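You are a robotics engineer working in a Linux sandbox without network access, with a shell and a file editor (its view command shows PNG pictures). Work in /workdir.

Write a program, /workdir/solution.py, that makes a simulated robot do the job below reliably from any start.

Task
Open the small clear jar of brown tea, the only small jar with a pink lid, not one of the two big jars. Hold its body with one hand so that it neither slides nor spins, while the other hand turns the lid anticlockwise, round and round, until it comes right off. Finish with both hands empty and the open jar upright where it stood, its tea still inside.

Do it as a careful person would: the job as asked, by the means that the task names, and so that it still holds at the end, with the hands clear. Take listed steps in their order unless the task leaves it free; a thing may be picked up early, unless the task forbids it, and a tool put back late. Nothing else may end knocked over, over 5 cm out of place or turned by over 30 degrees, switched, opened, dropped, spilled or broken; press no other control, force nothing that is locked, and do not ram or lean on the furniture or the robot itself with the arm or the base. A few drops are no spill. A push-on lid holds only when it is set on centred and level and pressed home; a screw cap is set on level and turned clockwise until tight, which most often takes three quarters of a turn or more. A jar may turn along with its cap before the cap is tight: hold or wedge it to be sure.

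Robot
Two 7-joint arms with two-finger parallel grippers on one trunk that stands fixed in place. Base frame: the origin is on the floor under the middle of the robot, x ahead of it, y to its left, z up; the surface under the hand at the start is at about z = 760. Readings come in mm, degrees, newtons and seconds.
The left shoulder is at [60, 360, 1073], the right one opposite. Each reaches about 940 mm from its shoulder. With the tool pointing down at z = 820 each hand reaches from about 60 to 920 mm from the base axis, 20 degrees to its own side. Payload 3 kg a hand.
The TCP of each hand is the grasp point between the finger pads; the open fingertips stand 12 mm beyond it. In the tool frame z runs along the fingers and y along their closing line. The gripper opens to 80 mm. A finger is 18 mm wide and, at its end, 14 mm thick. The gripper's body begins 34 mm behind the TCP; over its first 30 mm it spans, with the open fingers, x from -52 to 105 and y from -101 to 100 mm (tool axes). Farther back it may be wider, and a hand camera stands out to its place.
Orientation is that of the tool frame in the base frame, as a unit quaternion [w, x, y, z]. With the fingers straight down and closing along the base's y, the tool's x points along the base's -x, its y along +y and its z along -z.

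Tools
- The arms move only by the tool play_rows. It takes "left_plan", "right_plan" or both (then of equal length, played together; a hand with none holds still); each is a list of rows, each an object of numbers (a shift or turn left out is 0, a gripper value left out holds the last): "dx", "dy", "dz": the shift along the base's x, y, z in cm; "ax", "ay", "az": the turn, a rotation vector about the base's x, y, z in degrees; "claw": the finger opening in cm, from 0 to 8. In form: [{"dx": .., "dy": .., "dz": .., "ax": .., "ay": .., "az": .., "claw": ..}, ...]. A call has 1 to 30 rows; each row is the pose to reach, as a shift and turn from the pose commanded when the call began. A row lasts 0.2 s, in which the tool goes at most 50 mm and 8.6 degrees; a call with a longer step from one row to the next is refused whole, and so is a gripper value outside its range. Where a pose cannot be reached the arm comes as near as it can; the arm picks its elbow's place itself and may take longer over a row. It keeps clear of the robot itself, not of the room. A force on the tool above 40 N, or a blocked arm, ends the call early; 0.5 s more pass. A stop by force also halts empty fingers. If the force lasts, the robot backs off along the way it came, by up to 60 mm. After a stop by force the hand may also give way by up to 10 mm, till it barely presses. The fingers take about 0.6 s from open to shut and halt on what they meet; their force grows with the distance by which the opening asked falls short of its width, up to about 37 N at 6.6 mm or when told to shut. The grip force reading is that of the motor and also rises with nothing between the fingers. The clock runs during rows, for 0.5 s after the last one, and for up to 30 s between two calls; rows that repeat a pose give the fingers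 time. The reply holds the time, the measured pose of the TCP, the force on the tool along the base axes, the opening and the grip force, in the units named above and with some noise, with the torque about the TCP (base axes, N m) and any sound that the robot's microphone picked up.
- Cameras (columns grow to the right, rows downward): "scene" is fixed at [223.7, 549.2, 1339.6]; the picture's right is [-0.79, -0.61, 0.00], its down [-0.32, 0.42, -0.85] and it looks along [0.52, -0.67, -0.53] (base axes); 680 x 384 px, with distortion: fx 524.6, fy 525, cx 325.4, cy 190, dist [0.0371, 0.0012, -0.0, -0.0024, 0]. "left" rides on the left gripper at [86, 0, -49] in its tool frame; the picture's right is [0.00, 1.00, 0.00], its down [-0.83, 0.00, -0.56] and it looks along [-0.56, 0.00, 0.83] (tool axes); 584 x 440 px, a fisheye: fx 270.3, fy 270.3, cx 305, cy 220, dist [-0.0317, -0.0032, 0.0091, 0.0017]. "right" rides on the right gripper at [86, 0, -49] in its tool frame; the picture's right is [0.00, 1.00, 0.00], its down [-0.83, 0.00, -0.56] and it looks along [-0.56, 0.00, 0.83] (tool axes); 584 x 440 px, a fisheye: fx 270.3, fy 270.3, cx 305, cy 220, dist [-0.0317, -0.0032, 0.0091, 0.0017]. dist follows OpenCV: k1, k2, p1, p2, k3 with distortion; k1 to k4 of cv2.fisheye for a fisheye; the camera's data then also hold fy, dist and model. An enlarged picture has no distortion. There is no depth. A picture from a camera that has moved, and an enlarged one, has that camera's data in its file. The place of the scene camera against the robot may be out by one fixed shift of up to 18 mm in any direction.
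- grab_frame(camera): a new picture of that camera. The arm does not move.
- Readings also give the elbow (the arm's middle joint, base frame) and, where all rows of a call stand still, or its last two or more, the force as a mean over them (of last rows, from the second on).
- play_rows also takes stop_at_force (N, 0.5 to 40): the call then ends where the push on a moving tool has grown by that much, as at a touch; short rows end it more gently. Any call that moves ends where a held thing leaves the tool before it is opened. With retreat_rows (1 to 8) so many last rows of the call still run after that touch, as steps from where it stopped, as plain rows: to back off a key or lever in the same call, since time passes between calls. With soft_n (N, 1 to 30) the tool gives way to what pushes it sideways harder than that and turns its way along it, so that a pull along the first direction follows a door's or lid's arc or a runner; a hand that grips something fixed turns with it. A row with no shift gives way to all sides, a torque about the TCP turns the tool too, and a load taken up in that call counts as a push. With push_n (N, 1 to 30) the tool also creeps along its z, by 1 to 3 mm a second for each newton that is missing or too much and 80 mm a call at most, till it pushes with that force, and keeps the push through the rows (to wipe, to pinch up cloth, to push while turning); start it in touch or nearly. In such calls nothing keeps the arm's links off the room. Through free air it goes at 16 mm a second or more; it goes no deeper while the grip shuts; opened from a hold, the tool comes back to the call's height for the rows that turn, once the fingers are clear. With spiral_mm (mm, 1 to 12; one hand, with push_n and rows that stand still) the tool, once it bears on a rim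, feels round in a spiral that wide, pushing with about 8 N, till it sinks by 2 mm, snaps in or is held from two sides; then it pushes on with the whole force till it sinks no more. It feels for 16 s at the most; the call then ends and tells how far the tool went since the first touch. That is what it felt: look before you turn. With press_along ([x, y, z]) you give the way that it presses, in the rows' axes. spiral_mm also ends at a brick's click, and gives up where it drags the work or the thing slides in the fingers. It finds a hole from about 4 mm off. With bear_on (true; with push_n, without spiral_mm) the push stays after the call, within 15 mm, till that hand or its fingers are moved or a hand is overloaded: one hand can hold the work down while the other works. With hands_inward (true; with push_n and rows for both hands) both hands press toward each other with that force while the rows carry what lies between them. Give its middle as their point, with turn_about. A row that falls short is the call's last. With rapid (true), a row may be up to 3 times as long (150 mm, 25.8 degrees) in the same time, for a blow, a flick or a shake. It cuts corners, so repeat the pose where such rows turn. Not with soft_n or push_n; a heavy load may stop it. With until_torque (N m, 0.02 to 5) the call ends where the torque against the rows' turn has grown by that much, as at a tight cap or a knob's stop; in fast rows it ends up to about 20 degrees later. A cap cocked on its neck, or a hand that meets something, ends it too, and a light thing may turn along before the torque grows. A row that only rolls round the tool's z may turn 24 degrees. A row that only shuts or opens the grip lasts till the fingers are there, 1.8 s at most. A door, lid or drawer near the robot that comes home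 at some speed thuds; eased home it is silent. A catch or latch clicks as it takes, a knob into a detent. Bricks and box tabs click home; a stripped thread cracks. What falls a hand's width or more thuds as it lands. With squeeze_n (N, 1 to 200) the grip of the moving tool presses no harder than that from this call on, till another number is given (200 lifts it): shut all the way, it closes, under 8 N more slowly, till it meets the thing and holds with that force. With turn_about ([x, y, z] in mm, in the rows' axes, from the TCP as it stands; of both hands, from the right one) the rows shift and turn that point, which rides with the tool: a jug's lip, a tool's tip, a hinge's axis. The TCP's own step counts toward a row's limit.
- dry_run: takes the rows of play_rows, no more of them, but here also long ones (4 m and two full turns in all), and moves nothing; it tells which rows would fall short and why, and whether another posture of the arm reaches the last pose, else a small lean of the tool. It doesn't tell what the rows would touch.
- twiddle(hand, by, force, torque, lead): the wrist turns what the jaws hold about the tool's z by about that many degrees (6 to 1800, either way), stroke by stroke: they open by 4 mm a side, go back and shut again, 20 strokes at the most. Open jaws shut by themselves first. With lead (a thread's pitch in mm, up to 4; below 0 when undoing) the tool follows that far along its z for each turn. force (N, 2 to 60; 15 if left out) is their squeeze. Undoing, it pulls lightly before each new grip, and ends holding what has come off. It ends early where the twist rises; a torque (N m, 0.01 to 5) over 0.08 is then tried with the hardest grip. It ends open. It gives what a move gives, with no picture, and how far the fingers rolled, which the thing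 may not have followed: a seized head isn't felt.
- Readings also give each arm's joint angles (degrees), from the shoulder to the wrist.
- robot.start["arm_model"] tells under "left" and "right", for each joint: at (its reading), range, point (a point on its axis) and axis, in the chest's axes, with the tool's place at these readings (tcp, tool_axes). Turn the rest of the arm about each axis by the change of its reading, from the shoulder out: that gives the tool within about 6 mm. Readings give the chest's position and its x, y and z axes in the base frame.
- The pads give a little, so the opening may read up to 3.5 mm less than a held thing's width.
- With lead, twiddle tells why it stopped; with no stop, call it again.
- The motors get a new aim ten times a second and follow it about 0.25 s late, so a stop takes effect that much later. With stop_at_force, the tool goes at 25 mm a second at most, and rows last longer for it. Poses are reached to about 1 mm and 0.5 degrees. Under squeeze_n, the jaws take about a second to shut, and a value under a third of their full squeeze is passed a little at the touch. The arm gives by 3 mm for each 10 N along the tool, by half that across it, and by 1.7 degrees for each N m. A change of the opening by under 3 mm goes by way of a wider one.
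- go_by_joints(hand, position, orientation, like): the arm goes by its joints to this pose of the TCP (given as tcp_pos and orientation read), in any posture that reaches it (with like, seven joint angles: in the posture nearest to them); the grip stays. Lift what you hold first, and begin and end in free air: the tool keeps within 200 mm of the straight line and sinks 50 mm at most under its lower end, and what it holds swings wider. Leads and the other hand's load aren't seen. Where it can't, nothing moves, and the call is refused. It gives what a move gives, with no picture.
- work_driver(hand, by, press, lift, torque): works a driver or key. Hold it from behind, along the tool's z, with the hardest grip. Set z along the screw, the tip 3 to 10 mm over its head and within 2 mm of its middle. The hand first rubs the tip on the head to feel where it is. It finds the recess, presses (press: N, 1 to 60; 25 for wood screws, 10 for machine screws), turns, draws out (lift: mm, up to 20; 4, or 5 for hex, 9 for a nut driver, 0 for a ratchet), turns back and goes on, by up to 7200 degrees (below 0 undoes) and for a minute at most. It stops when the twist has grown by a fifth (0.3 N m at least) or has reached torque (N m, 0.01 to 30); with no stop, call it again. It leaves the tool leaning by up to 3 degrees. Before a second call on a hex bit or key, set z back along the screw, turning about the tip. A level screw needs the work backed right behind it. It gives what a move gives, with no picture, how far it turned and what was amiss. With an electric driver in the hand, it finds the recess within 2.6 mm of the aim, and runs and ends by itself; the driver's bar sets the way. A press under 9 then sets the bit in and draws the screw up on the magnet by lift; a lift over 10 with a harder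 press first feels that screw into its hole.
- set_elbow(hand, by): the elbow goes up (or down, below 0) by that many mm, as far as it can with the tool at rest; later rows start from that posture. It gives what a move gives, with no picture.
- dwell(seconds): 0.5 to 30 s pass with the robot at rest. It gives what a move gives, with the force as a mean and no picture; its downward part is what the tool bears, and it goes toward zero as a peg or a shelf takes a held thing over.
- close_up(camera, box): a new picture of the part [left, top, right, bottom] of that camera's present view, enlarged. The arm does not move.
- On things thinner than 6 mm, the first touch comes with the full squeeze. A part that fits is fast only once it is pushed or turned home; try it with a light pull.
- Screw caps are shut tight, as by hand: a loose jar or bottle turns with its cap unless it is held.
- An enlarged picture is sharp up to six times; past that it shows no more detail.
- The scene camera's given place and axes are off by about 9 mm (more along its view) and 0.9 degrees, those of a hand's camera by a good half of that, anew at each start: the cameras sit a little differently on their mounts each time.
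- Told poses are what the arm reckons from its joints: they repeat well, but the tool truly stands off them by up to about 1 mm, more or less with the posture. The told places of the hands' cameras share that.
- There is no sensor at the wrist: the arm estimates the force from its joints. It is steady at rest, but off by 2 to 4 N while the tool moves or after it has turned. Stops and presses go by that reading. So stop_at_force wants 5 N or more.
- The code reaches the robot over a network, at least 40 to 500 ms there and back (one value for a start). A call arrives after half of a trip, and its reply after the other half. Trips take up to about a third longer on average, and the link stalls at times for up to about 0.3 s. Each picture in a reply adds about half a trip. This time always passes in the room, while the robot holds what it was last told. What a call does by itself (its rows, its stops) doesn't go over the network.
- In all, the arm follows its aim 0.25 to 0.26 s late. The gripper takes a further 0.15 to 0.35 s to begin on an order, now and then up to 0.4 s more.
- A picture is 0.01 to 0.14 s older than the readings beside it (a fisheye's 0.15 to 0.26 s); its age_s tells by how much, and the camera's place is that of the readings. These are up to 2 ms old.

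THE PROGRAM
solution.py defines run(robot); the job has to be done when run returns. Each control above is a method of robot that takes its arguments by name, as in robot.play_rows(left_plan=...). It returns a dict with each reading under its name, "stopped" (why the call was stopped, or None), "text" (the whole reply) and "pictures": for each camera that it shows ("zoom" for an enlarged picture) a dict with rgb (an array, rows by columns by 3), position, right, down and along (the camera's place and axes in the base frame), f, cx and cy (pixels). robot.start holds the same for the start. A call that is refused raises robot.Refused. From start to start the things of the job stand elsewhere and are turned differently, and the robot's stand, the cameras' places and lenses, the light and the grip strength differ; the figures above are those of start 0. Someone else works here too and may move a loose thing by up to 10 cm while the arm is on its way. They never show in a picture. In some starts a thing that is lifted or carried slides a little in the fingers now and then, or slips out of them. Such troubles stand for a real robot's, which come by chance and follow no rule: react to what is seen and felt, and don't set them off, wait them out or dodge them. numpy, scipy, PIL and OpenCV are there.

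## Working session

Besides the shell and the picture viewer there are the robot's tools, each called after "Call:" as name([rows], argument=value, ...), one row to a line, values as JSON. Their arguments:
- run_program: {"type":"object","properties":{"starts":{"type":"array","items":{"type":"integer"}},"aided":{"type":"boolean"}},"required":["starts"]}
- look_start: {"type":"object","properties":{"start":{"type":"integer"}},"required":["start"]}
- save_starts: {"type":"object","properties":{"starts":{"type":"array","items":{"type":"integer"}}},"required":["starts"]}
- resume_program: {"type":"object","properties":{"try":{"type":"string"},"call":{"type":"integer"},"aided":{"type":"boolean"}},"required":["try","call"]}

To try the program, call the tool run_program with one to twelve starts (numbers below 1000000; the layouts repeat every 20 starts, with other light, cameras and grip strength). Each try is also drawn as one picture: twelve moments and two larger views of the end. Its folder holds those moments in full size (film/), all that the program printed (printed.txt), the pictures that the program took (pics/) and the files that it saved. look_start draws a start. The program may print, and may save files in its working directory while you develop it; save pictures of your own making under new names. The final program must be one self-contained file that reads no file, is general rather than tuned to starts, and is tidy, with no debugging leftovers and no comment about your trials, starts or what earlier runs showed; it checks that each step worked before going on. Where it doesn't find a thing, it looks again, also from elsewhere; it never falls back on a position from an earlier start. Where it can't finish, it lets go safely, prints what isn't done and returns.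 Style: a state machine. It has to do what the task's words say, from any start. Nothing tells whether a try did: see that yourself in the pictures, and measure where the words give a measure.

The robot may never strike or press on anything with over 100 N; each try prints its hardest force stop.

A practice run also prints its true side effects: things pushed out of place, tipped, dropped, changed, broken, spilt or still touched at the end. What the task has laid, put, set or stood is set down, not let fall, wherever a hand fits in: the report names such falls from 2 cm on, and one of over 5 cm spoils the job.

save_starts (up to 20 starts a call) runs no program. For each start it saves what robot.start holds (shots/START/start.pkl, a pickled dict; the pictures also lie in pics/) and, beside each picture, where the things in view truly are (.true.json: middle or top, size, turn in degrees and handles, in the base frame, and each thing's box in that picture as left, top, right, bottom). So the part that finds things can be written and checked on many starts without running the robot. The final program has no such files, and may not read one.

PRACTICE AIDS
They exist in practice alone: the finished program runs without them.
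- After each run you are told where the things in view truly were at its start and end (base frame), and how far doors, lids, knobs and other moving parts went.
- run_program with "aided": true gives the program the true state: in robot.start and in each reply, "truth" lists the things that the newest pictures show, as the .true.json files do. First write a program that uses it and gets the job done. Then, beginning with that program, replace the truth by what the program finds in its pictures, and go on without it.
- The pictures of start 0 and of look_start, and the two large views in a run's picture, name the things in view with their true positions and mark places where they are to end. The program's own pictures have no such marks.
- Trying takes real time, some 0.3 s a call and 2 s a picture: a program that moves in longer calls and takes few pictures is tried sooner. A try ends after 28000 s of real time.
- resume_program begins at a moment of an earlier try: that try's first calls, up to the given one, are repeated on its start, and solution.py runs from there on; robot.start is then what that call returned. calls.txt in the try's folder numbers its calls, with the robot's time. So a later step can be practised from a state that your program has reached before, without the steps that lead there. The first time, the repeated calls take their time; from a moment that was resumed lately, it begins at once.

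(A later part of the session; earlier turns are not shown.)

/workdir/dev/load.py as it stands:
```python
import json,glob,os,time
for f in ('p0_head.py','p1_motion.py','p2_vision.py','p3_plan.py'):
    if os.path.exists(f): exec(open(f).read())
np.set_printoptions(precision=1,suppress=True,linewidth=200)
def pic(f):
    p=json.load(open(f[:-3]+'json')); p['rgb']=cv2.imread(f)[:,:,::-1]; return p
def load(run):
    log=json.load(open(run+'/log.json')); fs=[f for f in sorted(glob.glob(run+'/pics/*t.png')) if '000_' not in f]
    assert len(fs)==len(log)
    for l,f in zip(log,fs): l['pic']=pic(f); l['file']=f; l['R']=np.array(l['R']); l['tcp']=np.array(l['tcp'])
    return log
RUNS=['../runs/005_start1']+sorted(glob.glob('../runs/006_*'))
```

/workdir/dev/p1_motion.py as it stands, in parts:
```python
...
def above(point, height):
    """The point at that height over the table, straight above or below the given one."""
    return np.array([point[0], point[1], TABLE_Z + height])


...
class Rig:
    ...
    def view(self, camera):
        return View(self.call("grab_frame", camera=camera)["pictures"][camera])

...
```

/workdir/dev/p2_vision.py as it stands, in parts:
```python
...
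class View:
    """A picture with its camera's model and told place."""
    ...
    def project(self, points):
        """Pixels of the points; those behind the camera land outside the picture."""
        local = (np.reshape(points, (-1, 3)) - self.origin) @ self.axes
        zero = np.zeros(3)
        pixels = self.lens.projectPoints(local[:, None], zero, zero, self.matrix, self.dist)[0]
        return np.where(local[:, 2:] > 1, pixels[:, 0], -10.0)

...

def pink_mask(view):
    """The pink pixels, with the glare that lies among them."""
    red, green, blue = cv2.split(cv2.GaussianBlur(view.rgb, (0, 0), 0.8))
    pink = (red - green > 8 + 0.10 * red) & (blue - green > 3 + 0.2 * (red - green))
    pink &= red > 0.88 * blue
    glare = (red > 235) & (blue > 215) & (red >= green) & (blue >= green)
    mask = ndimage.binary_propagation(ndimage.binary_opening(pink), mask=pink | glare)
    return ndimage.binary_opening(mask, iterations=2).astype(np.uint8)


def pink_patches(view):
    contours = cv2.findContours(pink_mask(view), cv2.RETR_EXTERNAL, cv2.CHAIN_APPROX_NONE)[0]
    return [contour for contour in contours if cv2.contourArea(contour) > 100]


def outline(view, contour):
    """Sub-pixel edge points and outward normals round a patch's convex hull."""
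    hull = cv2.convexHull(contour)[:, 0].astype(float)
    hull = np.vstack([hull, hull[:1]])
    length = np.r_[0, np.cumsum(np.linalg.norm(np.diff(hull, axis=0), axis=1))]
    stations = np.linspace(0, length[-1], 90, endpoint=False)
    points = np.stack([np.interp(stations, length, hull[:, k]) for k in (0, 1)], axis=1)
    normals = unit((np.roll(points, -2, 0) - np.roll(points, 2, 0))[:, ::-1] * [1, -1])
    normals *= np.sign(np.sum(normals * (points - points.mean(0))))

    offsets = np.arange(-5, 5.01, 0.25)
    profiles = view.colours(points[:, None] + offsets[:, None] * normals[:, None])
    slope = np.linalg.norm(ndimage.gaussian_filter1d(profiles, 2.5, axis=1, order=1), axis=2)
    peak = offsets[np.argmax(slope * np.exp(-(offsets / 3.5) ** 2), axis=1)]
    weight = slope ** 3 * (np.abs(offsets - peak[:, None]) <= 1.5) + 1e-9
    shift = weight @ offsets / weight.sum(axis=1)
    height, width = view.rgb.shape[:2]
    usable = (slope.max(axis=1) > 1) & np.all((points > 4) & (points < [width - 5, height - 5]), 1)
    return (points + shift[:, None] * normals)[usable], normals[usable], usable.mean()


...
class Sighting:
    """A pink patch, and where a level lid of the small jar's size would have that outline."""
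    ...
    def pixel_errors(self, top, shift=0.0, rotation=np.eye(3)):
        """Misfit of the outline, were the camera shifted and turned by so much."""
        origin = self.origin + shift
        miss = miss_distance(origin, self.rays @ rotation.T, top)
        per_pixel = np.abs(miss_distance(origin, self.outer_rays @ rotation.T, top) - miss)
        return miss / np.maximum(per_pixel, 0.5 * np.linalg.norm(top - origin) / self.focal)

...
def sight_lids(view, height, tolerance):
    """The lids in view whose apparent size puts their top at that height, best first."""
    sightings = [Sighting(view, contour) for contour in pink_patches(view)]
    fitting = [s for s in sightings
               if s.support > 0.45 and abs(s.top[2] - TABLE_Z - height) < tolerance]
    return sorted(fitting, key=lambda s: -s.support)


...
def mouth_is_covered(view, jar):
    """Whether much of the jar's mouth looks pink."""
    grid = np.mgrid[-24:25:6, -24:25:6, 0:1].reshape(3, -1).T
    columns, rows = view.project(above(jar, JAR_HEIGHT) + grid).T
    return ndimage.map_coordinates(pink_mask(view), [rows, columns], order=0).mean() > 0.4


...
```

Call:
run_program(starts=[11,12,13,14,15,16,17,18,19])

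```text
start 11: the program ran to its end; ended at 227 s after 101 calls; force stops 0; side effects: none; picture: runs/014_start11/film.png
truly, at the start (base frame, mm): filled brown tea jar middle [634.0, 139.0, 812.0], turned -79.0 degrees; dial middle [550.0, -200.0, 808.0], turned to 0.0 degrees (shut 0.0, open 355.0); kitchen timer middle [550.0, -200.0, 777.0], turned -90.0 degrees; tongs middle [561.0, 355.0, 775.0], turned -90.0 degrees; small screw lid middle [634.0, 139.0, 860.0], turned -79.0 degrees; small screw lid middle [710.0, -40.0, 767.0], turned -90.0 degrees; open packing jar middle [775.0, -115.0, 812.0], turned -75.0 degrees; tea scoop middle [795.0, -300.0, 777.0], turned -8.0 degrees; wide funnel middle [890.0, -185.0, 798.0], turned -90.0 degrees; syrup pump middle [953.0, -30.0, 924.0], slid to -0.0 (shut 0.0, open 13.0)
truly, at the end (base frame, mm): filled brown tea jar middle [635.0, 140.0, 812.0], turned -78.0 degrees; small screw lid middle [464.0, 483.0, 767.0], turned -169.0 degrees; tongs middle [561.0, 355.0, 775.0], turned -90.0 degrees; small screw lid middle [710.0, -40.0, 767.0], turned -90.0 degrees; leaf crumb middle [715.0, 320.0, 761.0], turned 30.0 degrees; leaf crumb middle [702.0, 540.0, 761.0], turned 70.0 degrees; stalk end middle [689.0, 591.0, 761.0], turned -55.0 degrees; stalk end middle [702.0, 398.0, 761.0], turned 60.0 degrees; leaf crumb middle [722.0, 460.0, 761.0], turned -40.0 degrees; open packing jar middle [775.0, -115.0, 812.0], turned -75.0 degrees; leaf crumb middle [708.0, 670.0, 761.0], turned 10.0 degrees; syrup pump middle [953.0, -30.0, 924.0], slid to -0.0 (shut 0.0, open 13.0)
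truly, parts that move: dial turns from 0 (shut) to 355 (open) degrees: 0 at the start, 0 to 0 on the way, 0 at the end; syrup pump slides from 0 (shut) to 13 (open) mm: -0 at the start, -0 to -0 on the way, -0 at the end; scale tare button slides from 0 (shut) to 2 (open) mm: -0 at the start, -0 to -0 on the way, -0 at the end; scale power button slides from 0 (shut) to 2 (open) mm: -0 at the start, -0 to -0 on the way, -0 at the end
[634. 139. 867.] right -0.0 [464. 484.]
Done: lid taken off, lid laid down, jar left standing.

start 12: the program ran to its end; ended at 191 s after 100 calls; force stops 0; side effects: none; picture: runs/014_start12/film.png
truly, at the start (base frame, mm): filled brown tea jar middle [624.0, 121.0, 812.0], turned 159.0 degrees; open packing jar middle [725.0, -165.0, 812.0], turned -75.0 degrees; small screw lid middle [660.0, -90.0, 767.0], turned -90.0 degrees; tongs middle [511.0, 305.0, 775.0], turned -90.0 degrees; dial middle [500.0, -250.0, 808.0], turned to 0.0 degrees (shut 0.0, open 355.0); small screw lid middle [624.0, 121.0, 860.0], turned 159.0 degrees; kitchen timer middle [500.0, -250.0, 777.0], turned -90.0 degrees; syrup pump middle [903.0, -80.0, 924.0], slid to -0.0 (shut 0.0, open 13.0); wide funnel middle [840.0, -235.0, 798.0], turned -90.0 degrees; tea scoop middle [745.0, -350.0, 777.0], turned -8.0 degrees; stalk end middle [639.0, 541.0, 761.0], turned -55.0 degrees; syrup bottle middle [920.0, -80.0, 826.0], turned -90.0 degrees; small screw lid middle [965.0, -200.0, 860.0], turned -75.0 degrees; empty capped jar middle [965.0, -200.0, 812.0], turned -75.0 degrees; stalk tray middle [866.0, 314.0, 782.0], turned -90.0 degrees; kitchen scale middle [909.0, 100.0, 770.0], turned -90.0 degrees
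truly, at the end (base frame, mm): filled brown tea jar middle [624.0, 121.0, 812.0], turned 159.0 degrees; small screw lid middle [599.0, 350.0, 767.0], turned 68.0 degrees; tongs middle [511.0, 305.0, 775.0], turned -90.0 degrees; stalk end middle [639.0, 541.0, 761.0], turned -55.0 degrees; small screw lid middle [660.0, -90.0, 767.0], turned -90.0 degrees; scale tare button middle [821.0, 85.0, 777.0], slid to -0.0 (shut 0.0, open 2.0); stalk tray middle [866.0, 314.0, 782.0], turned -90.0 degrees; scale power button middle [843.0, 85.0, 777.0], slid to -0.0 (shut 0.0, open 2.0); open packing jar middle [725.0, -165.0, 812.0], turned -75.0 degrees; leaf crumb middle [658.0, 620.0, 761.0], turned 10.0 degrees; syrup pump middle [903.0, -80.0, 924.0], slid to -0.0 (shut 0.0, open 13.0); herb tray middle [841.0, 544.0, 782.0], turned -90.0 degrees; dial middle [500.0, -250.0, 808.0], turned to 0.0 degrees (shut 0.0, open 355.0); filter bag pack middle [931.0, 112.0, 797.0]; kitchen timer middle [500.0, -250.0, 777.0], turned -90.0 degrees; weighing tub middle [933.0, 112.0, 803.0], turned -92.0 degrees
truly, parts that move: dial turns from 0 (shut) to 355 (open) degrees: 0 at the start, 0 to 0 on the way, 0 at the end; syrup pump slides from 0 (shut) to 13 (open) mm: -0 at the start, -0 to -0 on the way, -0 at the end; scale tare button slides from 0 (shut) to 2 (open) mm: -0 at the start, -0 to -0 on the way, -0 at the end; scale power button slides from 0 (shut) to 2 (open) mm: -0 at the start, -0 to -0 on the way, -0 at the end
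[624.1 120.8 866.9] right 20.0 [598.9 351.1]
Done: lid taken off, lid laid down, jar left standing.

start 13: the program ran to its end; ended at 180 s after 100 calls; force stops 0; side effects: none; picture: runs/014_start13/film.png
truly, at the start (base frame, mm): filled brown tea jar middle [431.0, 94.0, 812.0], turned -130.0 degrees; small screw lid middle [710.0, -140.0, 767.0], turned -90.0 degrees; open packing jar middle [775.0, -215.0, 812.0], turned -75.0 degrees; dial middle [550.0, -300.0, 808.0], turned to 0.0 degrees (shut 0.0, open 355.0); kitchen timer middle [550.0, -300.0, 777.0], turned -90.0 degrees; small screw lid middle [431.0, 94.0, 860.0], turned -130.0 degrees; syrup pump middle [953.0, -130.0, 924.0], slid to -0.0 (shut 0.0, open 13.0); tongs middle [561.0, 255.0, 775.0], turned -90.0 degrees; wide funnel middle [890.0, -285.0, 798.0], turned -90.0 degrees; syrup bottle middle [970.0, -130.0, 826.0], turned -90.0 degrees; tea scoop middle [795.0, -400.0, 777.0], turned -8.0 degrees; small screw lid middle [1015.0, -250.0, 860.0], turned -75.0 degrees; kitchen scale middle [959.0, 50.0, 770.0], turned -90.0 degrees; empty capped jar middle [1015.0, -250.0, 812.0], turned -75.0 degrees; filter bag pack middle [981.0, 62.0, 797.0]; weighing tub middle [983.0, 62.0, 803.0], turned -92.0 degrees
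truly, at the end (base frame, mm): filled brown tea jar middle [432.0, 93.0, 812.0], turned -130.0 degrees; small screw lid middle [591.0, 30.0, 767.0], turned 140.0 degrees; leaf crumb middle [750.0, 120.0, 761.0], turned -80.0 degrees; small screw lid middle [710.0, -140.0, 767.0], turned -90.0 degrees; tongs middle [561.0, 255.0, 775.0], turned -90.0 degrees; open packing jar middle [775.0, -215.0, 812.0], turned -75.0 degrees; stalk end middle [702.0, 298.0, 761.0], turned 60.0 degrees; dial middle [550.0, -300.0, 808.0], turned to 0.0 degrees (shut 0.0, open 355.0); syrup pump middle [953.0, -130.0, 924.0], slid to -0.0 (shut 0.0, open 13.0); kitchen timer middle [550.0, -300.0, 777.0], turned -90.0 degrees
truly, parts that move: dial turns from 0 (shut) to 355 (open) degrees: 0 at the start, 0 to 0 on the way, 0 at the end; syrup pump slides from 0 (shut) to 13 (open) mm: -0 at the start, -0 to -0 on the way, -0 at the end
[430.8  93.8 867. ] right 10.0 [589.2  30.3]
Done: lid taken off, lid laid down, jar left standing.

start 14: the program ran to its end; ended at 193 s after 100 calls; force stops 0; side effects: none; picture: runs/014_start14/film.png
truly, at the start (base frame, mm): filled brown tea jar middle [570.0, 23.0, 812.0], turned 30.0 degrees; dial middle [550.0, -200.0, 808.0], turned to 0.0 degrees (shut 0.0, open 355.0); small screw lid middle [570.0, 23.0, 860.0], turned 30.0 degrees; kitchen timer middle [550.0, -200.0, 777.0], turned -90.0 degrees; tongs middle [561.0, 355.0, 775.0], turned -90.0 degrees; open packing jar middle [775.0, -115.0, 812.0], turned -75.0 degrees; small screw lid middle [710.0, -40.0, 767.0], turned -90.0 degrees; tea scoop middle [795.0, -300.0, 777.0], turned -8.0 degrees; wide funnel middle [890.0, -185.0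, 798.0], turned -90.0 degrees; syrup pump middle [953.0, -30.0, 924.0], slid to -0.0 (shut 0.0, open 13.0)
truly, at the end (base frame, mm): filled brown tea jar middle [570.0, 23.0, 812.0], turned 30.0 degrees; small screw lid middle [687.0, 105.0, 767.0], turned -62.0 degrees; small screw lid middle [710.0, -40.0, 767.0], turned -90.0 degrees; syrup pump middle [953.0, -30.0, 924.0], slid to -0.0 (shut 0.0, open 13.0); dial middle [550.0, -200.0, 808.0], turned to 0.0 degrees (shut 0.0, open 355.0); scale tare button middle [871.0, 135.0, 777.0], slid to -0.0 (shut 0.0, open 2.0); open packing jar middle [775.0, -115.0, 812.0], turned -75.0 degrees; scale power button middle [893.0, 135.0, 777.0], slid to -0.0 (shut 0.0, open 2.0); kitchen timer middle [550.0, -200.0, 777.0], turned -90.0 degrees; syrup bottle middle [970.0, -30.0, 826.0], turned -90.0 degrees; filter bag pack middle [981.0, 162.0, 797.0]; weighing tub middle [983.0, 162.0, 803.0], turned -92.0 degrees; kitchen scale middle [959.0, 150.0, 770.0], turned -90.0 degrees; tongs middle [561.0, 355.0, 775.0], turned -90.0 degrees; stalk end middle [702.0, 398.0, 761.0], turned 60.0 degrees; wide funnel middle [890.0, -185.0, 798.0], turned -90.0 degrees
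truly, parts that move: dial turns from 0 (shut) to 355 (open) degrees: 0 at the start, 0 to 0 on the way, 0 at the end; syrup pump slides from 0 (shut) to 13 (open) mm: -0 at the start, -0 to -0 on the way, -0 at the end; scale tare button slides from 0 (shut) to 2 (open) mm: -0 at the start, -0 to -0 on the way, -0 at the end; scale power button slides from 0 (shut) to 2 (open) mm: -0 at the start, -0 to -0 on the way, -0 at the end
[570.5  23.  867. ] right 10.0 [688.1 104.7]
Done: lid taken off, lid laid down, jar left standing.

start 15: the program ran to its end; ended at 197 s after 101 calls; force stops 0; side effects: none; picture: runs/014_start15/film.png
truly, at the start (base frame, mm): filled brown tea jar middle [676.0, 43.0, 812.0], turned 136.0 degrees; tongs middle [561.0, 305.0, 775.0], turned -90.0 degrees; small screw lid middle [676.0, 43.0, 860.0], turned 136.0 degrees; dial middle [550.0, -250.0, 808.0], turned to 0.0 degrees (shut 0.0, open 355.0); kitchen timer middle [550.0, -250.0, 777.0], turned -90.0 degrees; open packing jar middle [775.0, -165.0, 812.0], turned -75.0 degrees; small screw lid middle [710.0, -90.0, 767.0], turned -90.0 degrees; stalk tray middle [916.0, 314.0, 782.0], turned -90.0 degrees; tea scoop middle [795.0, -350.0, 777.0], turned -8.0 degrees; syrup pump middle [953.0, -80.0, 924.0], slid to -0.0 (shut 0.0, open 13.0); wide funnel middle [890.0, -235.0, 798.0], turned -90.0 degrees; filter bag pack middle [981.0, 112.0, 797.0]
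truly, at the end (base frame, mm): filled brown tea jar middle [677.0, 43.0, 812.0], turned 136.0 degrees; dial middle [550.0, -250.0, 808.0], turned to 0.0 degrees (shut 0.0, open 355.0); small screw lid middle [656.0, -228.0, 767.0], turned 46.0 degrees; open packing jar middle [775.0, -165.0, 812.0], turned -75.0 degrees; kitchen timer middle [550.0, -250.0, 777.0], turned -90.0 degrees; small screw lid middle [710.0, -90.0, 767.0], turned -90.0 degrees; tea scoop middle [795.0, -350.0, 777.0], turned -8.0 degrees; wide funnel middle [890.0, -235.0, 798.0], turned -90.0 degrees; syrup pump middle [953.0, -80.0, 924.0], slid to -0.0 (shut 0.0, open 13.0); scale tare button middle [871.0, 85.0, 777.0], slid to -0.0 (shut 0.0, open 2.0); tongs middle [561.0, 305.0, 775.0], turned -90.0 degrees; scale power button middle [893.0, 85.0, 777.0], slid to -0.0 (shut 0.0, open 2.0); small screw lid middle [1015.0, -200.0, 860.0], turned -75.0 degrees; syrup bottle middle [970.0, -80.0, 826.0], turned -90.0 degrees; stalk end middle [702.0, 348.0, 761.0], turned 60.0 degrees; small screw lid middle [1015.0, -390.0, 860.0], turned -101.0 degrees
truly, parts that move: dial turns from 0 (shut) to 355 (open) degrees: 0 at the start, 0 to 0 on the way, 0 at the end; syrup pump slides from 0 (shut) to 13 (open) mm: -0 at the start, -0 to -0 on the way, -0 at the end; scale tare button slides from 0 (shut) to 2 (open) mm: -0 at the start, -0 to -0 on the way, -0 at the end; scale power button slides from 0 (shut) to 2 (open) mm: -0 at the start, -0 to -0 on the way, -0 at the end
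[676.2  42.5 867. ] left 0.0 [ 656.2 -227.5]
Done: lid taken off, lid laid down, jar left standing.

start 16: the program ran to its end; ended at 220 s after 100 calls; force stops 0; side effects: none; picture: runs/014_start16/film.png
truly, at the start (base frame, mm): filled brown tea jar middle [453.0, 0.0, 812.0], turned 51.0 degrees; dial middle [500.0, -200.0, 808.0], turned to 0.0 degrees (shut 0.0, open 355.0); tongs middle [511.0, 355.0, 775.0], turned -90.0 degrees; tea scoop middle [745.0, -300.0, 777.0], turned -8.0 degrees; kitchen timer middle [500.0, -200.0, 777.0], turned -90.0 degrees; open packing jar middle [725.0, -115.0, 812.0], turned -75.0 degrees; wide funnel middle [840.0, -185.0, 798.0], turned -90.0 degrees; stalk tray middle [866.0, 364.0, 782.0], turned -90.0 degrees; small screw lid middle [660.0, -40.0, 767.0], turned -90.0 degrees; small screw lid middle [453.0, 0.0, 860.0], turned 51.0 degrees; scale tare button middle [821.0, 135.0, 777.0], slid to -0.0 (shut 0.0, open 2.0); scale power button middle [843.0, 135.0, 777.0], slid to -0.0 (shut 0.0, open 2.0); batch card middle [685.0, -550.0, 761.0], turned -87.0 degrees; small screw lid middle [965.0, -340.0, 860.0], turned -101.0 degrees; syrup pump middle [903.0, -30.0, 924.0], slid to -0.0 (shut 0.0, open 13.0); rubber stamp middle [850.0, -480.0, 799.0], turned -85.0 degrees
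truly, at the end (base frame, mm): filled brown tea jar middle [454.0, -1.0, 812.0], turned 52.0 degrees; small screw lid middle [611.0, 119.0, 767.0], turned -40.0 degrees; small screw lid middle [660.0, -40.0, 767.0], turned -90.0 degrees; dial middle [500.0, -200.0, 808.0], turned to 0.0 degrees (shut 0.0, open 355.0); scale tare button middle [821.0, 135.0, 777.0], slid to -0.0 (shut 0.0, open 2.0); kitchen timer middle [500.0, -200.0, 777.0], turned -90.0 degrees; syrup pump middle [903.0, -30.0, 924.0], slid to -0.0 (shut 0.0, open 13.0); scale power button middle [843.0, 135.0, 777.0], slid to -0.0 (shut 0.0, open 2.0); open packing jar middle [725.0, -115.0, 812.0], turned -75.0 degrees; tongs middle [511.0, 355.0, 775.0], turned -90.0 degrees; stalk end middle [652.0, 398.0, 761.0], turned 60.0 degrees; filter bag pack middle [931.0, 162.0, 797.0]; weighing tub middle [933.0, 162.0, 803.0], turned -92.0 degrees; kitchen scale middle [909.0, 150.0, 770.0], turned -90.0 degrees; syrup bottle middle [920.0, -30.0, 826.0], turned -90.0 degrees; stalk tray middle [866.0, 364.0, 782.0], turned -90.0 degrees
truly, parts that move: dial turns from 0 (shut) to 355 (open) degrees: 0 at the start, 0 to 0 on the way, 0 at the end; scale tare button slides from 0 (shut) to 2 (open) mm: -0 at the start, -0 to -0 on the way, -0 at the end; scale power button slides from 0 (shut) to 2 (open) mm: -0 at the start, -0 to -0 on the way, -0 at the end; syrup pump slides from 0 (shut) to 13 (open) mm: -0 at the start, -0 to -0 on the way, -0 at the end
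[453.3  -0.1 867.1] left 10.0 [610.  118.9]
Done: lid taken off, lid laid down, jar left standing.

start 17: the program ran to its end; ended at 186 s after 100 calls; force stops 0; side effects: none; picture: runs/014_start17/film.png
truly, at the start (base frame, mm): filled brown tea jar middle [579.0, 1.0, 812.0], turned 178.0 degrees; tongs middle [611.0, 255.0, 775.0], turned -90.0 degrees; dial middle [600.0, -300.0, 808.0], turned to 0.0 degrees (shut 0.0, open 355.0); kitchen timer middle [600.0, -300.0, 777.0], turned -90.0 degrees; small screw lid middle [579.0, 1.0, 860.0], turned 178.0 degrees; stalk end middle [752.0, 298.0, 761.0], turned 60.0 degrees; open packing jar middle [825.0, -215.0, 812.0], turned -75.0 degrees; small screw lid middle [760.0, -140.0, 767.0], turned -90.0 degrees; tea scoop middle [845.0, -400.0, 777.0], turned -8.0 degrees
truly, at the end (base frame, mm): filled brown tea jar middle [580.0, 0.0, 812.0], turned 178.0 degrees; small screw lid middle [709.0, 45.0, 767.0], turned 88.0 degrees; small screw lid middle [760.0, -140.0, 767.0], turned -90.0 degrees; scale tare button middle [921.0, 35.0, 777.0], slid to -0.0 (shut 0.0, open 2.0); scale power button middle [943.0, 35.0, 777.0], slid to -0.0 (shut 0.0, open 2.0); tongs middle [611.0, 255.0, 775.0], turned -90.0 degrees; syrup pump middle [1003.0, -130.0, 924.0], slid to -0.0 (shut 0.0, open 13.0); open packing jar middle [825.0, -215.0, 812.0], turned -75.0 degrees; stalk end middle [752.0, 298.0, 761.0], turned 60.0 degrees; dial middle [600.0, -300.0, 808.0], turned to 0.0 degrees (shut 0.0, open 355.0); filter bag pack middle [1031.0, 62.0, 797.0]; weighing tub middle [1033.0, 62.0, 803.0], turned -92.0 degrees; kitchen scale middle [1009.0, 50.0, 770.0], turned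 -90.0 degrees; kitchen timer middle [600.0, -300.0, 777.0], turned -90.0 degrees; syrup bottle middle [1020.0, -130.0, 826.0], turned -90.0 degrees; stalk tray middle [966.0, 264.0, 782.0], turned -90.0 degrees
truly, parts that move: dial turns from 0 (shut) to 355 (open) degrees: 0 at the start, 0 to 0 on the way, 0 at the end; syrup pump slides from 0 (shut) to 13 (open) mm: -0 at the start, -0 to -0 on the way, -0 at the end; scale tare button slides from 0 (shut) to 2 (open) mm: -0 at the start, -0 to -0 on the way, -0 at the end; scale power button slides from 0 (shut) to 2 (open) mm: -0 at the start, -0 to -0 on the way, -0 at the end
[579.    0.5 867.1] right -0.0 [709.   45.5]
Done: lid taken off, lid laid down, jar left standing.

start 18: the program ran to its end; ended at 192 s after 100 calls; force stops 0; side effects: none; picture: runs/014_start18/film.png
truly, at the start (base frame, mm): filled brown tea jar middle [453.0, -158.0, 812.0], turned 18.0 degrees; small screw lid middle [660.0, -90.0, 767.0], turned -90.0 degrees; syrup pump middle [903.0, -80.0, 924.0], slid to -0.0 (shut 0.0, open 13.0); scale tare button middle [821.0, 86.0, 777.0], slid to -0.0 (shut 0.0, open 2.0); open packing jar middle [725.0, -165.0, 812.0], turned -75.0 degrees; scale power button middle [843.0, 86.0, 777.0], slid to -0.0 (shut 0.0, open 2.0); dial middle [500.0, -250.0, 808.0], turned to 0.0 degrees (shut 0.0, open 355.0); small screw lid middle [453.0, -158.0, 860.0], turned 18.0 degrees; kitchen timer middle [500.0, -250.0, 777.0], turned -90.0 degrees; syrup bottle middle [920.0, -80.0, 826.0], turned -90.0 degrees; filter bag pack middle [931.0, 112.0, 797.0]; weighing tub middle [933.0, 112.0, 803.0], turned -92.0 degrees; kitchen scale middle [909.0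, 100.0, 770.0], turned -90.0 degrees; wide funnel middle [840.0, -235.0, 798.0], turned -90.0 degrees; tongs middle [511.0, 305.0, 775.0], turned -90.0 degrees; small screw lid middle [965.0, -200.0, 860.0], turned -75.0 degrees
truly, at the end (base frame, mm): filled brown tea jar middle [453.0, -159.0, 812.0], turned 17.0 degrees; small screw lid middle [461.0, -433.0, 767.0], turned -73.0 degrees; dial middle [500.0, -250.0, 808.0], turned to 0.0 degrees (shut 0.0, open 355.0); kitchen timer middle [500.0, -250.0, 777.0], turned -90.0 degrees; small screw lid middle [660.0, -90.0, 767.0], turned -90.0 degrees; batch card middle [685.0, -600.0, 761.0], turned -87.0 degrees; tea scoop middle [745.0, -350.0, 777.0], turned -8.0 degrees; open packing jar middle [725.0, -165.0, 812.0], turned -75.0 degrees
truly, parts that move: syrup pump slides from 0 (shut) to 13 (open) mm: -0 at the start, -0 to -0 on the way, -0 at the end; scale tare button slides from 0 (shut) to 2 (open) mm: -0 at the start, -0 to -0 on the way, -0 at the end; scale power button slides from 0 (shut) to 2 (open) mm: -0 at the start, -0 to -0 on the way, -0 at the end; dial turns from 0 (shut) to 355 (open) degrees: 0 at the start, 0 to 0 on the way, 0 at the end
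[ 453.  -158.   866.9] left -10.0 [ 460.3 -433.4]
Done: lid taken off, lid laid down, jar left standing.

start 19: the program ran to its end; ended at 214 s after 93 calls; force stops 0; side effects: none; picture: runs/014_start19/film.png
truly, at the start (base frame, mm): filled brown tea jar middle [531.0, 7.0, 812.0], turned -175.0 degrees; dial middle [550.0, -250.0, 808.0], turned to 0.0 degrees (shut 0.0, open 355.0); small screw lid middle [531.0, 7.0, 860.0], turned -175.0 degrees; kitchen timer middle [550.0, -250.0, 777.0], turned -90.0 degrees; tongs middle [561.0, 305.0, 775.0], turned -90.0 degrees; open packing jar middle [775.0, -165.0, 812.0], turned -75.0 degrees; small screw lid middle [710.0, -90.0, 767.0], turned -90.0 degrees; tea scoop middle [795.0, -350.0, 777.0], turned -8.0 degrees; stalk tray middle [916.0, 314.0, 782.0], turned -90.0 degrees; filter bag pack middle [981.0, 112.0, 797.0]; kitchen scale middle [959.0, 100.0, 770.0], turned -90.0 degrees; weighing tub middle [983.0, 112.0, 803.0], turned -92.0 degrees
truly, at the end (base frame, mm): filled brown tea jar middle [531.0, 7.0, 812.0], turned -175.0 degrees; small screw lid middle [531.0, 7.0, 860.0], turned -175.0 degrees; small screw lid middle [710.0, -90.0, 767.0], turned -90.0 degrees; dial middle [550.0, -250.0, 808.0], turned to 0.0 degrees (shut 0.0, open 355.0); kitchen timer middle [550.0, -250.0, 777.0], turned -90.0 degrees; open packing jar middle [775.0, -165.0, 812.0], turned -75.0 degrees; tongs middle [561.0, 305.0, 775.0], turned -90.0 degrees; syrup pump middle [953.0, -80.0, 924.0], slid to -0.0 (shut 0.0, open 13.0)
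truly, parts that move: dial turns from 0 (shut) to 355 (open) degrees: 0 at the start, 0 to 0 on the way, 0 at the end; syrup pump slides from 0 (shut) to 13 (open) mm: -0 at the start, -0 to -0 on the way, -0 at the end; scale tare button slides from 0 (shut) to 2 (open) mm: -0 at the start, -0 to -0 on the way, -0 at the end; scale power button slides from 0 (shut) to 2 (open) mm: -0 at the start, -0 to -0 on the way, -0 at the end
[530.5   7.2 867.1] right -0.0 [660.5  52.2]
REACH: the turning hand does not see the lid on the jar
REACH: the turning hand does not see the lid on the jar
REACH: the turning hand does not see the lid on the jar
REACH: the turning hand does not see the lid on the jar
REACH: the turning hand does not see the lid on the jar
REACH: the turning hand does not see the lid on the jar
REACH: the turning hand does not see the lid on the jar
REACH: the turning hand does not see the lid on the jar
Not done: lid taken off, lid laid down, jar left standing.
```

```bash
cd /workdir/dev; grep -h likeness ../runs/014*/trace.txt | tr '\n' ' '; cat > t7.py <<'EOF'
exec(open('load.py').read())
import sys
def show(f,view=None):
    v=view or View(pic(f)); im=cv2.imread(f); im2=im.copy(); im2[pink_mask(v)>0]//=2
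    for c in pink_patches(v):
        s=Sighting(v,c); print(f[-28:],int(cv2.contourArea(c)),s.top,round(s.share,2),round(s.support,2))
        pts,_,_=outline(v,c)
        e=s.pixel_errors(s.top) if s.top is not None else np.full(len(pts),9)
        for p,x in zip(pts,e): cv2.circle(im2,tuple(np.round(p).astype(int)),1,(0,255,0) if abs(x)<1.3 else (0,0,255),-1)
    return np.hstack([im,im2])
if __name__=='__main__':
    log=load('../runs/'+sys.argv[1])
    cv2.imwrite('/tmp/a.png',np.vstack([show(log[int(i)]['file']) for i in sys.argv[2:]]))
EOF
python3 t7.py 014_start19 14
```

```text
   likeness 0.9204066    likeness 0.8415911    likeness 0.6907294    likeness 0.89661264    likeness 0.8525449    likeness 0.6454953    likeness 0.65050054    likeness 0.7999697 14_start19/pics/051_left.png 250 [312.3 176.2 895.7] 0.87 0.44
14_start19/pics/051_left.png 20794 [541.3   3.6 890. ] 0.96 0.23
```

View /tmp/a.png

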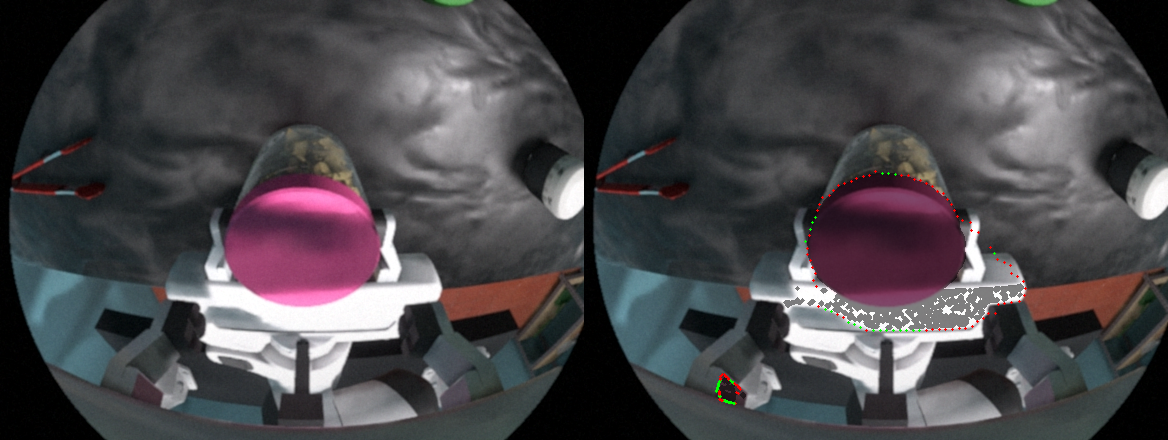

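```bash
cd /workdir/dev; python3 - <<'EOF'
s=open('p2_vision.py').read()
old=s[s.index("def pink_mask(view):"):s.index("def outline(")]
new='''def pink_and_glare(view):
    red, green, blue = cv2.split(cv2.GaussianBlur(view.rgb, (0, 0), 0.8))
    pink = (red - green > 8 + 0.10 * red) & (blue - green > 3 + 0.2 * (red - green))
    pink &= red > 0.88 * blue
    return pink, (red > 235) & (blue > 215) & (red >= green) & (blue >= green)


def pink_patches(view):
    """Contours of the pink regions, both without and with the glare that touches them."""
    pink, glare = pink_and_glare(view)
    patches = {}
    for allowed in (pink, pink | glare):
        mask = ndimage.binary_propagation(ndimage.binary_opening(pink), mask=allowed)
        mask = ndimage.binary_opening(mask, iterations=2).astype(np.uint8)
        for contour in cv2.findContours(mask, cv2.RETR_EXTERNAL, cv2.CHAIN_APPROX_NONE)[0]:
            if cv2.contourArea(contour) > 100:
                patches[cv2.convexHull(contour).tobytes()] = contour
    return patches.values()


'''
s=s.replace(old,new)
s=s.replace('''    return ndimage.map_coordinates(pink_mask(view), [rows, columns], order=0).mean() > 0.4''','''    pink, _ = pink_and_glare(view)
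    return ndimage.map_coordinates(pink, [rows, columns], order=0).mean() > 0.3''')
open('p2_vision.py','w').write(s)
s=open('t7.py').read().replace("pink_mask(v)>0","pink_and_glare(v)[0]"); open('t7.py','w').write(s)
EOF
cat > t8.py <<'EOF'
# margins of the lid sightings over many runs
exec(open('load.py').read())
import sys
from multiprocessing import Pool
def one(run):
    log=load(run); out=[]
    for l in log:
        if l['tag'] in('release',): continue
        v=View(l['pic']); S=sight_lids(v,*((107,35) if l['tag']!='find_lid' else (14.5,35)))
        out.append(l['tag'][0]+('%02d'%min(99,100*S[0].support) if S else '--'))
    return run[8:]+' '+' '.join(out)
if __name__=='__main__':
    runs=sorted(sum((glob.glob('../runs/'+a) for a in sys.argv[1:]),[]))
    with Pool(4) as p: print('\n'.join(p.map(one,runs)))
EOF
OMP_NUM_THREADS=1 python3 t8.py '007*' '008*' '014*'
python3 - <<'EOF'
exec(open('load.py').read())
rows=[]
for run in sorted(glob.glob('../runs/014*'))[:-1]:
    log=load(run); a=cv2.imread(log[11]['file']); b=cv2.imread(log[-1]['file'])
    rows.append(np.vstack([a[140:380,200:410],b[140:380,200:410]]))
cv2.imwrite('/tmp/a.png',np.hstack(rows))
EOF
```

```text
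007_start0 s88 s94 c74 c99 c83 c96 c92 c99 c95 c97 a92 a98 a98 a99 r87 f-- f99
008_start1 s81 s98 c86 c95 c75 c98 c83 c96 c87 c94 a90 a99 a98 a99 r93 f96 f99
008_start10 s68 s77 c73 c92 c80 c92 c92 c98 c96 c96 a97 a98 a99 a99 r87 f-- f99
008_start2 s76 s95 c76 c95 c81 c96 c92 c99 c96 c97 a97 a99 a99 a99 r85 f56 f99
008_start3 s90 s98 c90 c95 c74 c96 c84 c96 c67 c96 a93 a98 a98 a99 r85 f-- f99
008_start4 s91 s97 c75 c94 c86 c95 c84 c94 c87 c94 a97 a99 a98 a99 r81 f86 f99
008_start5 s87 s86 c78 c94 c85 c96 c97 c92 c88 c96 a97 a99 a99 a99 r88 f97 f99
008_start6 s85 s76 c87 c94 c90 c98 c82 c93 c84 c98 a94 a96 a96 a98 r86 f98 f99
008_start7 s90 s99 c81 c96 c82 c97 c87 c92 c85 c97 a97 a96 a97 a99 r87 f84 f99
008_start8 s81 s96 c76 c98 c83 c96 c88 c94 c91 c97 a92 a99 a99 a98 r90 f-- f99
008_start9 s78 s94 c76 c99 c77 c92 c93 c99 c95 c98 a92 a99 a96 a98 r71 f96 f99
014_start11 s88 s95 c77 c99 c50 c95 c93 c99 c94 c97 a96 a98 a98 a95 r85 f-- f99
014_start12 s88 s93 c76 c99 c66 c92 c95 c96 c91 c90 a96 a99 a98 a96 r82 f99 f99
014_start13 s81 s85 c73 c95 c83 c97 c86 c95 c92 c95 a96 a98 a98 a99 r88 f83 f99
014_start14 s87 s94 c87 c95 c82 c96 c92 c92 c87 c96 a88 a99 a99 a98 r91 f84 f98
014_start15 s92 s97 c74 c98 c81 c96 c87 c97 c81 c97 a95 a99 a99 a97 r91 f-- f99
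014_start16 s84 s94 c82 c95 c92 c96 c90 c93 c94 c97 a97 a98 a99 a97 r78 f91 f99
014_start17 s75 s87 c76 c93 c74 c95 c86 c94 c71 c98 a82 a99 a96 a70 r94 f-- f99
014_start18 s86 s83 c85 c91 c87 c98 c88 c93 c92 c95 a96 a95 a99 a98 r94 f70 f99
014_start19 s87 s99 c76 c96 c88 c97 c86 c97 c96 c96 a94 a97 a95 a98 r84 f-- r80 f-- r83 f-- r83 f-- r82 f-- r83 f-- r80 f-- r82
```

View /tmp/a.png

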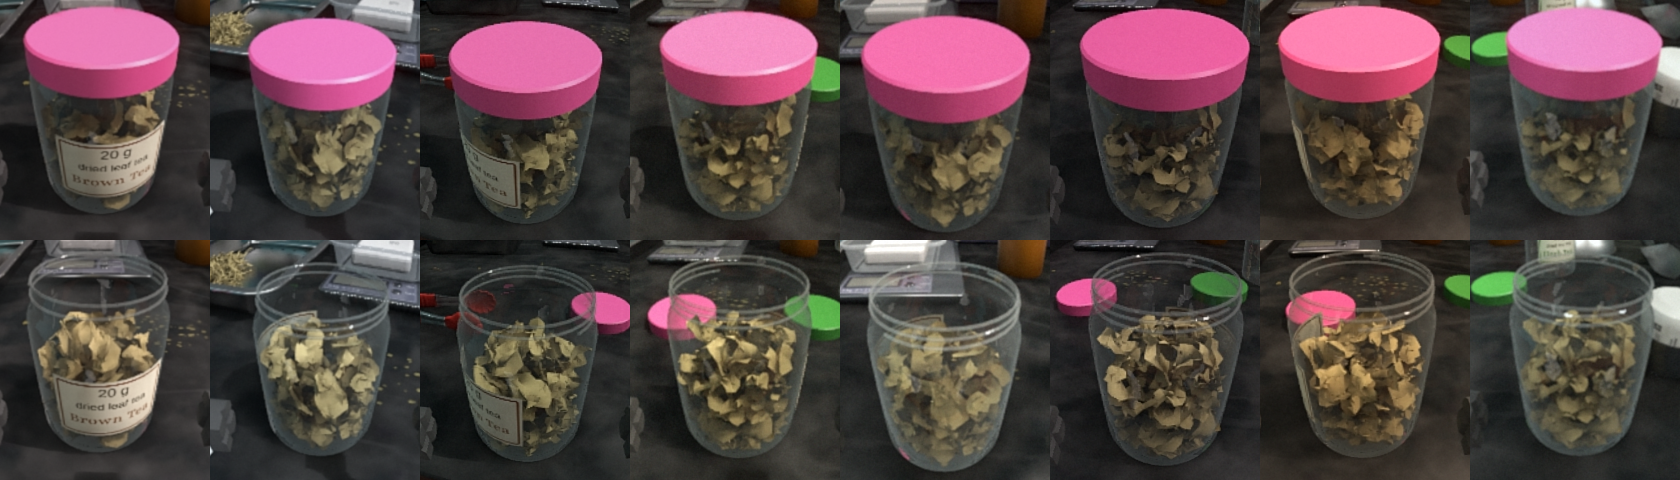

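```bash
cd /workdir/dev; python3 - <<'EOF'
exec(open('t7.py').read().split("if __name__")[0])
ims=[show(load('../runs/'+r)[i]['file']) for r,i in(('014_start11',4),('008_start3',8),('014_start17',13),('008_start9',14))]
ims=[np.hstack([i[130:440,150:460],i[130:440,734:1044]]) for i in ims]
cv2.imwrite('/tmp/a.png',cv2.resize(np.vstack([np.hstack(ims[:2]),np.hstack(ims[2:])]),None,fx=1.4,fy=1.4))
def like(before,after,jar,dx=0,dy=0):
    def around_foot(view, size,o=(0,0)):
        red,_,blue=cv2.split(cv2.GaussianBlur(view.rgb,(0,0),3))
        return cv2.getRectSubPix((red-blue)/(red+blue+20), size, tuple(view.project(above(jar, 15))[0]+o))
    return cv2.matchTemplate(around_foot(after, (140, 84),(dx,dy)), around_foot(before, (116, 64)),cv2.TM_CCOEFF_NORMED).max()
import re
for run in sorted(glob.glob('../runs/014*'))[:-1]:
    log=load(run); jar=np.array(re.findall(r'-?[\d.]+',open(run+'/printed.txt').read())[:3],float)
    a,b=View(log[11]['pic']),View(log[-1]['pic'])
    print(['%.2f'%like(a,b,jar,*o) for o in((0,0),(25,0),(40,0),(0,25),(0,-25),(0,40),(0,-40))])
EOF
```

```text
14_start11/pics/017_left.png 421 [660.8 250.5 999.1] 0.98 0.98
14_start11/pics/017_left.png 2366 [632.1 145.6 866.6] 0.7 0.49
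14_start11/pics/017_left.png 2499 [632.1 145.6 866.7] 0.7 0.5
008_start3/pics/028_left.png 11314 [548.1 -43.3 862.7] 0.92 0.68
4_start17/pics/043_right.png 39550 [579.6   4.3 871.7] 0.99 0.7
008_start9/pics/051_left.png 384 [683.3 337.5 959.5] 1.0 1.0
008_start9/pics/051_left.png 381 [316.6  37.5 856.3] 1.0 0.5
008_start9/pics/051_left.png 8137 [641.5 219.8 863.1] 0.82 0.68
008_start9/pics/051_left.png 11594 [641.5 219.8 863.1] 0.9 0.71
['0.96', '0.57', '0.33', '0.56', '0.72', '0.54', '0.61']
['0.98', '0.62', '0.13', '0.79', '0.85', '0.69', '0.77']
['0.95', '0.60', '0.16', '0.75', '0.74', '0.73', '0.56']
['0.98', '0.62', '0.13', '0.79', '0.74', '0.64', '0.60']
['0.89', '0.41', '0.04', '0.69', '0.72', '0.57', '0.48']
['0.95', '0.54', '0.10', '0.70', '0.75', '0.62', '0.68']
['0.95', '0.70', '0.38', '0.74', '0.80', '0.58', '0.62']
['0.99', '0.66', '0.24', '0.75', '0.76', '0.63', '0.64']
```

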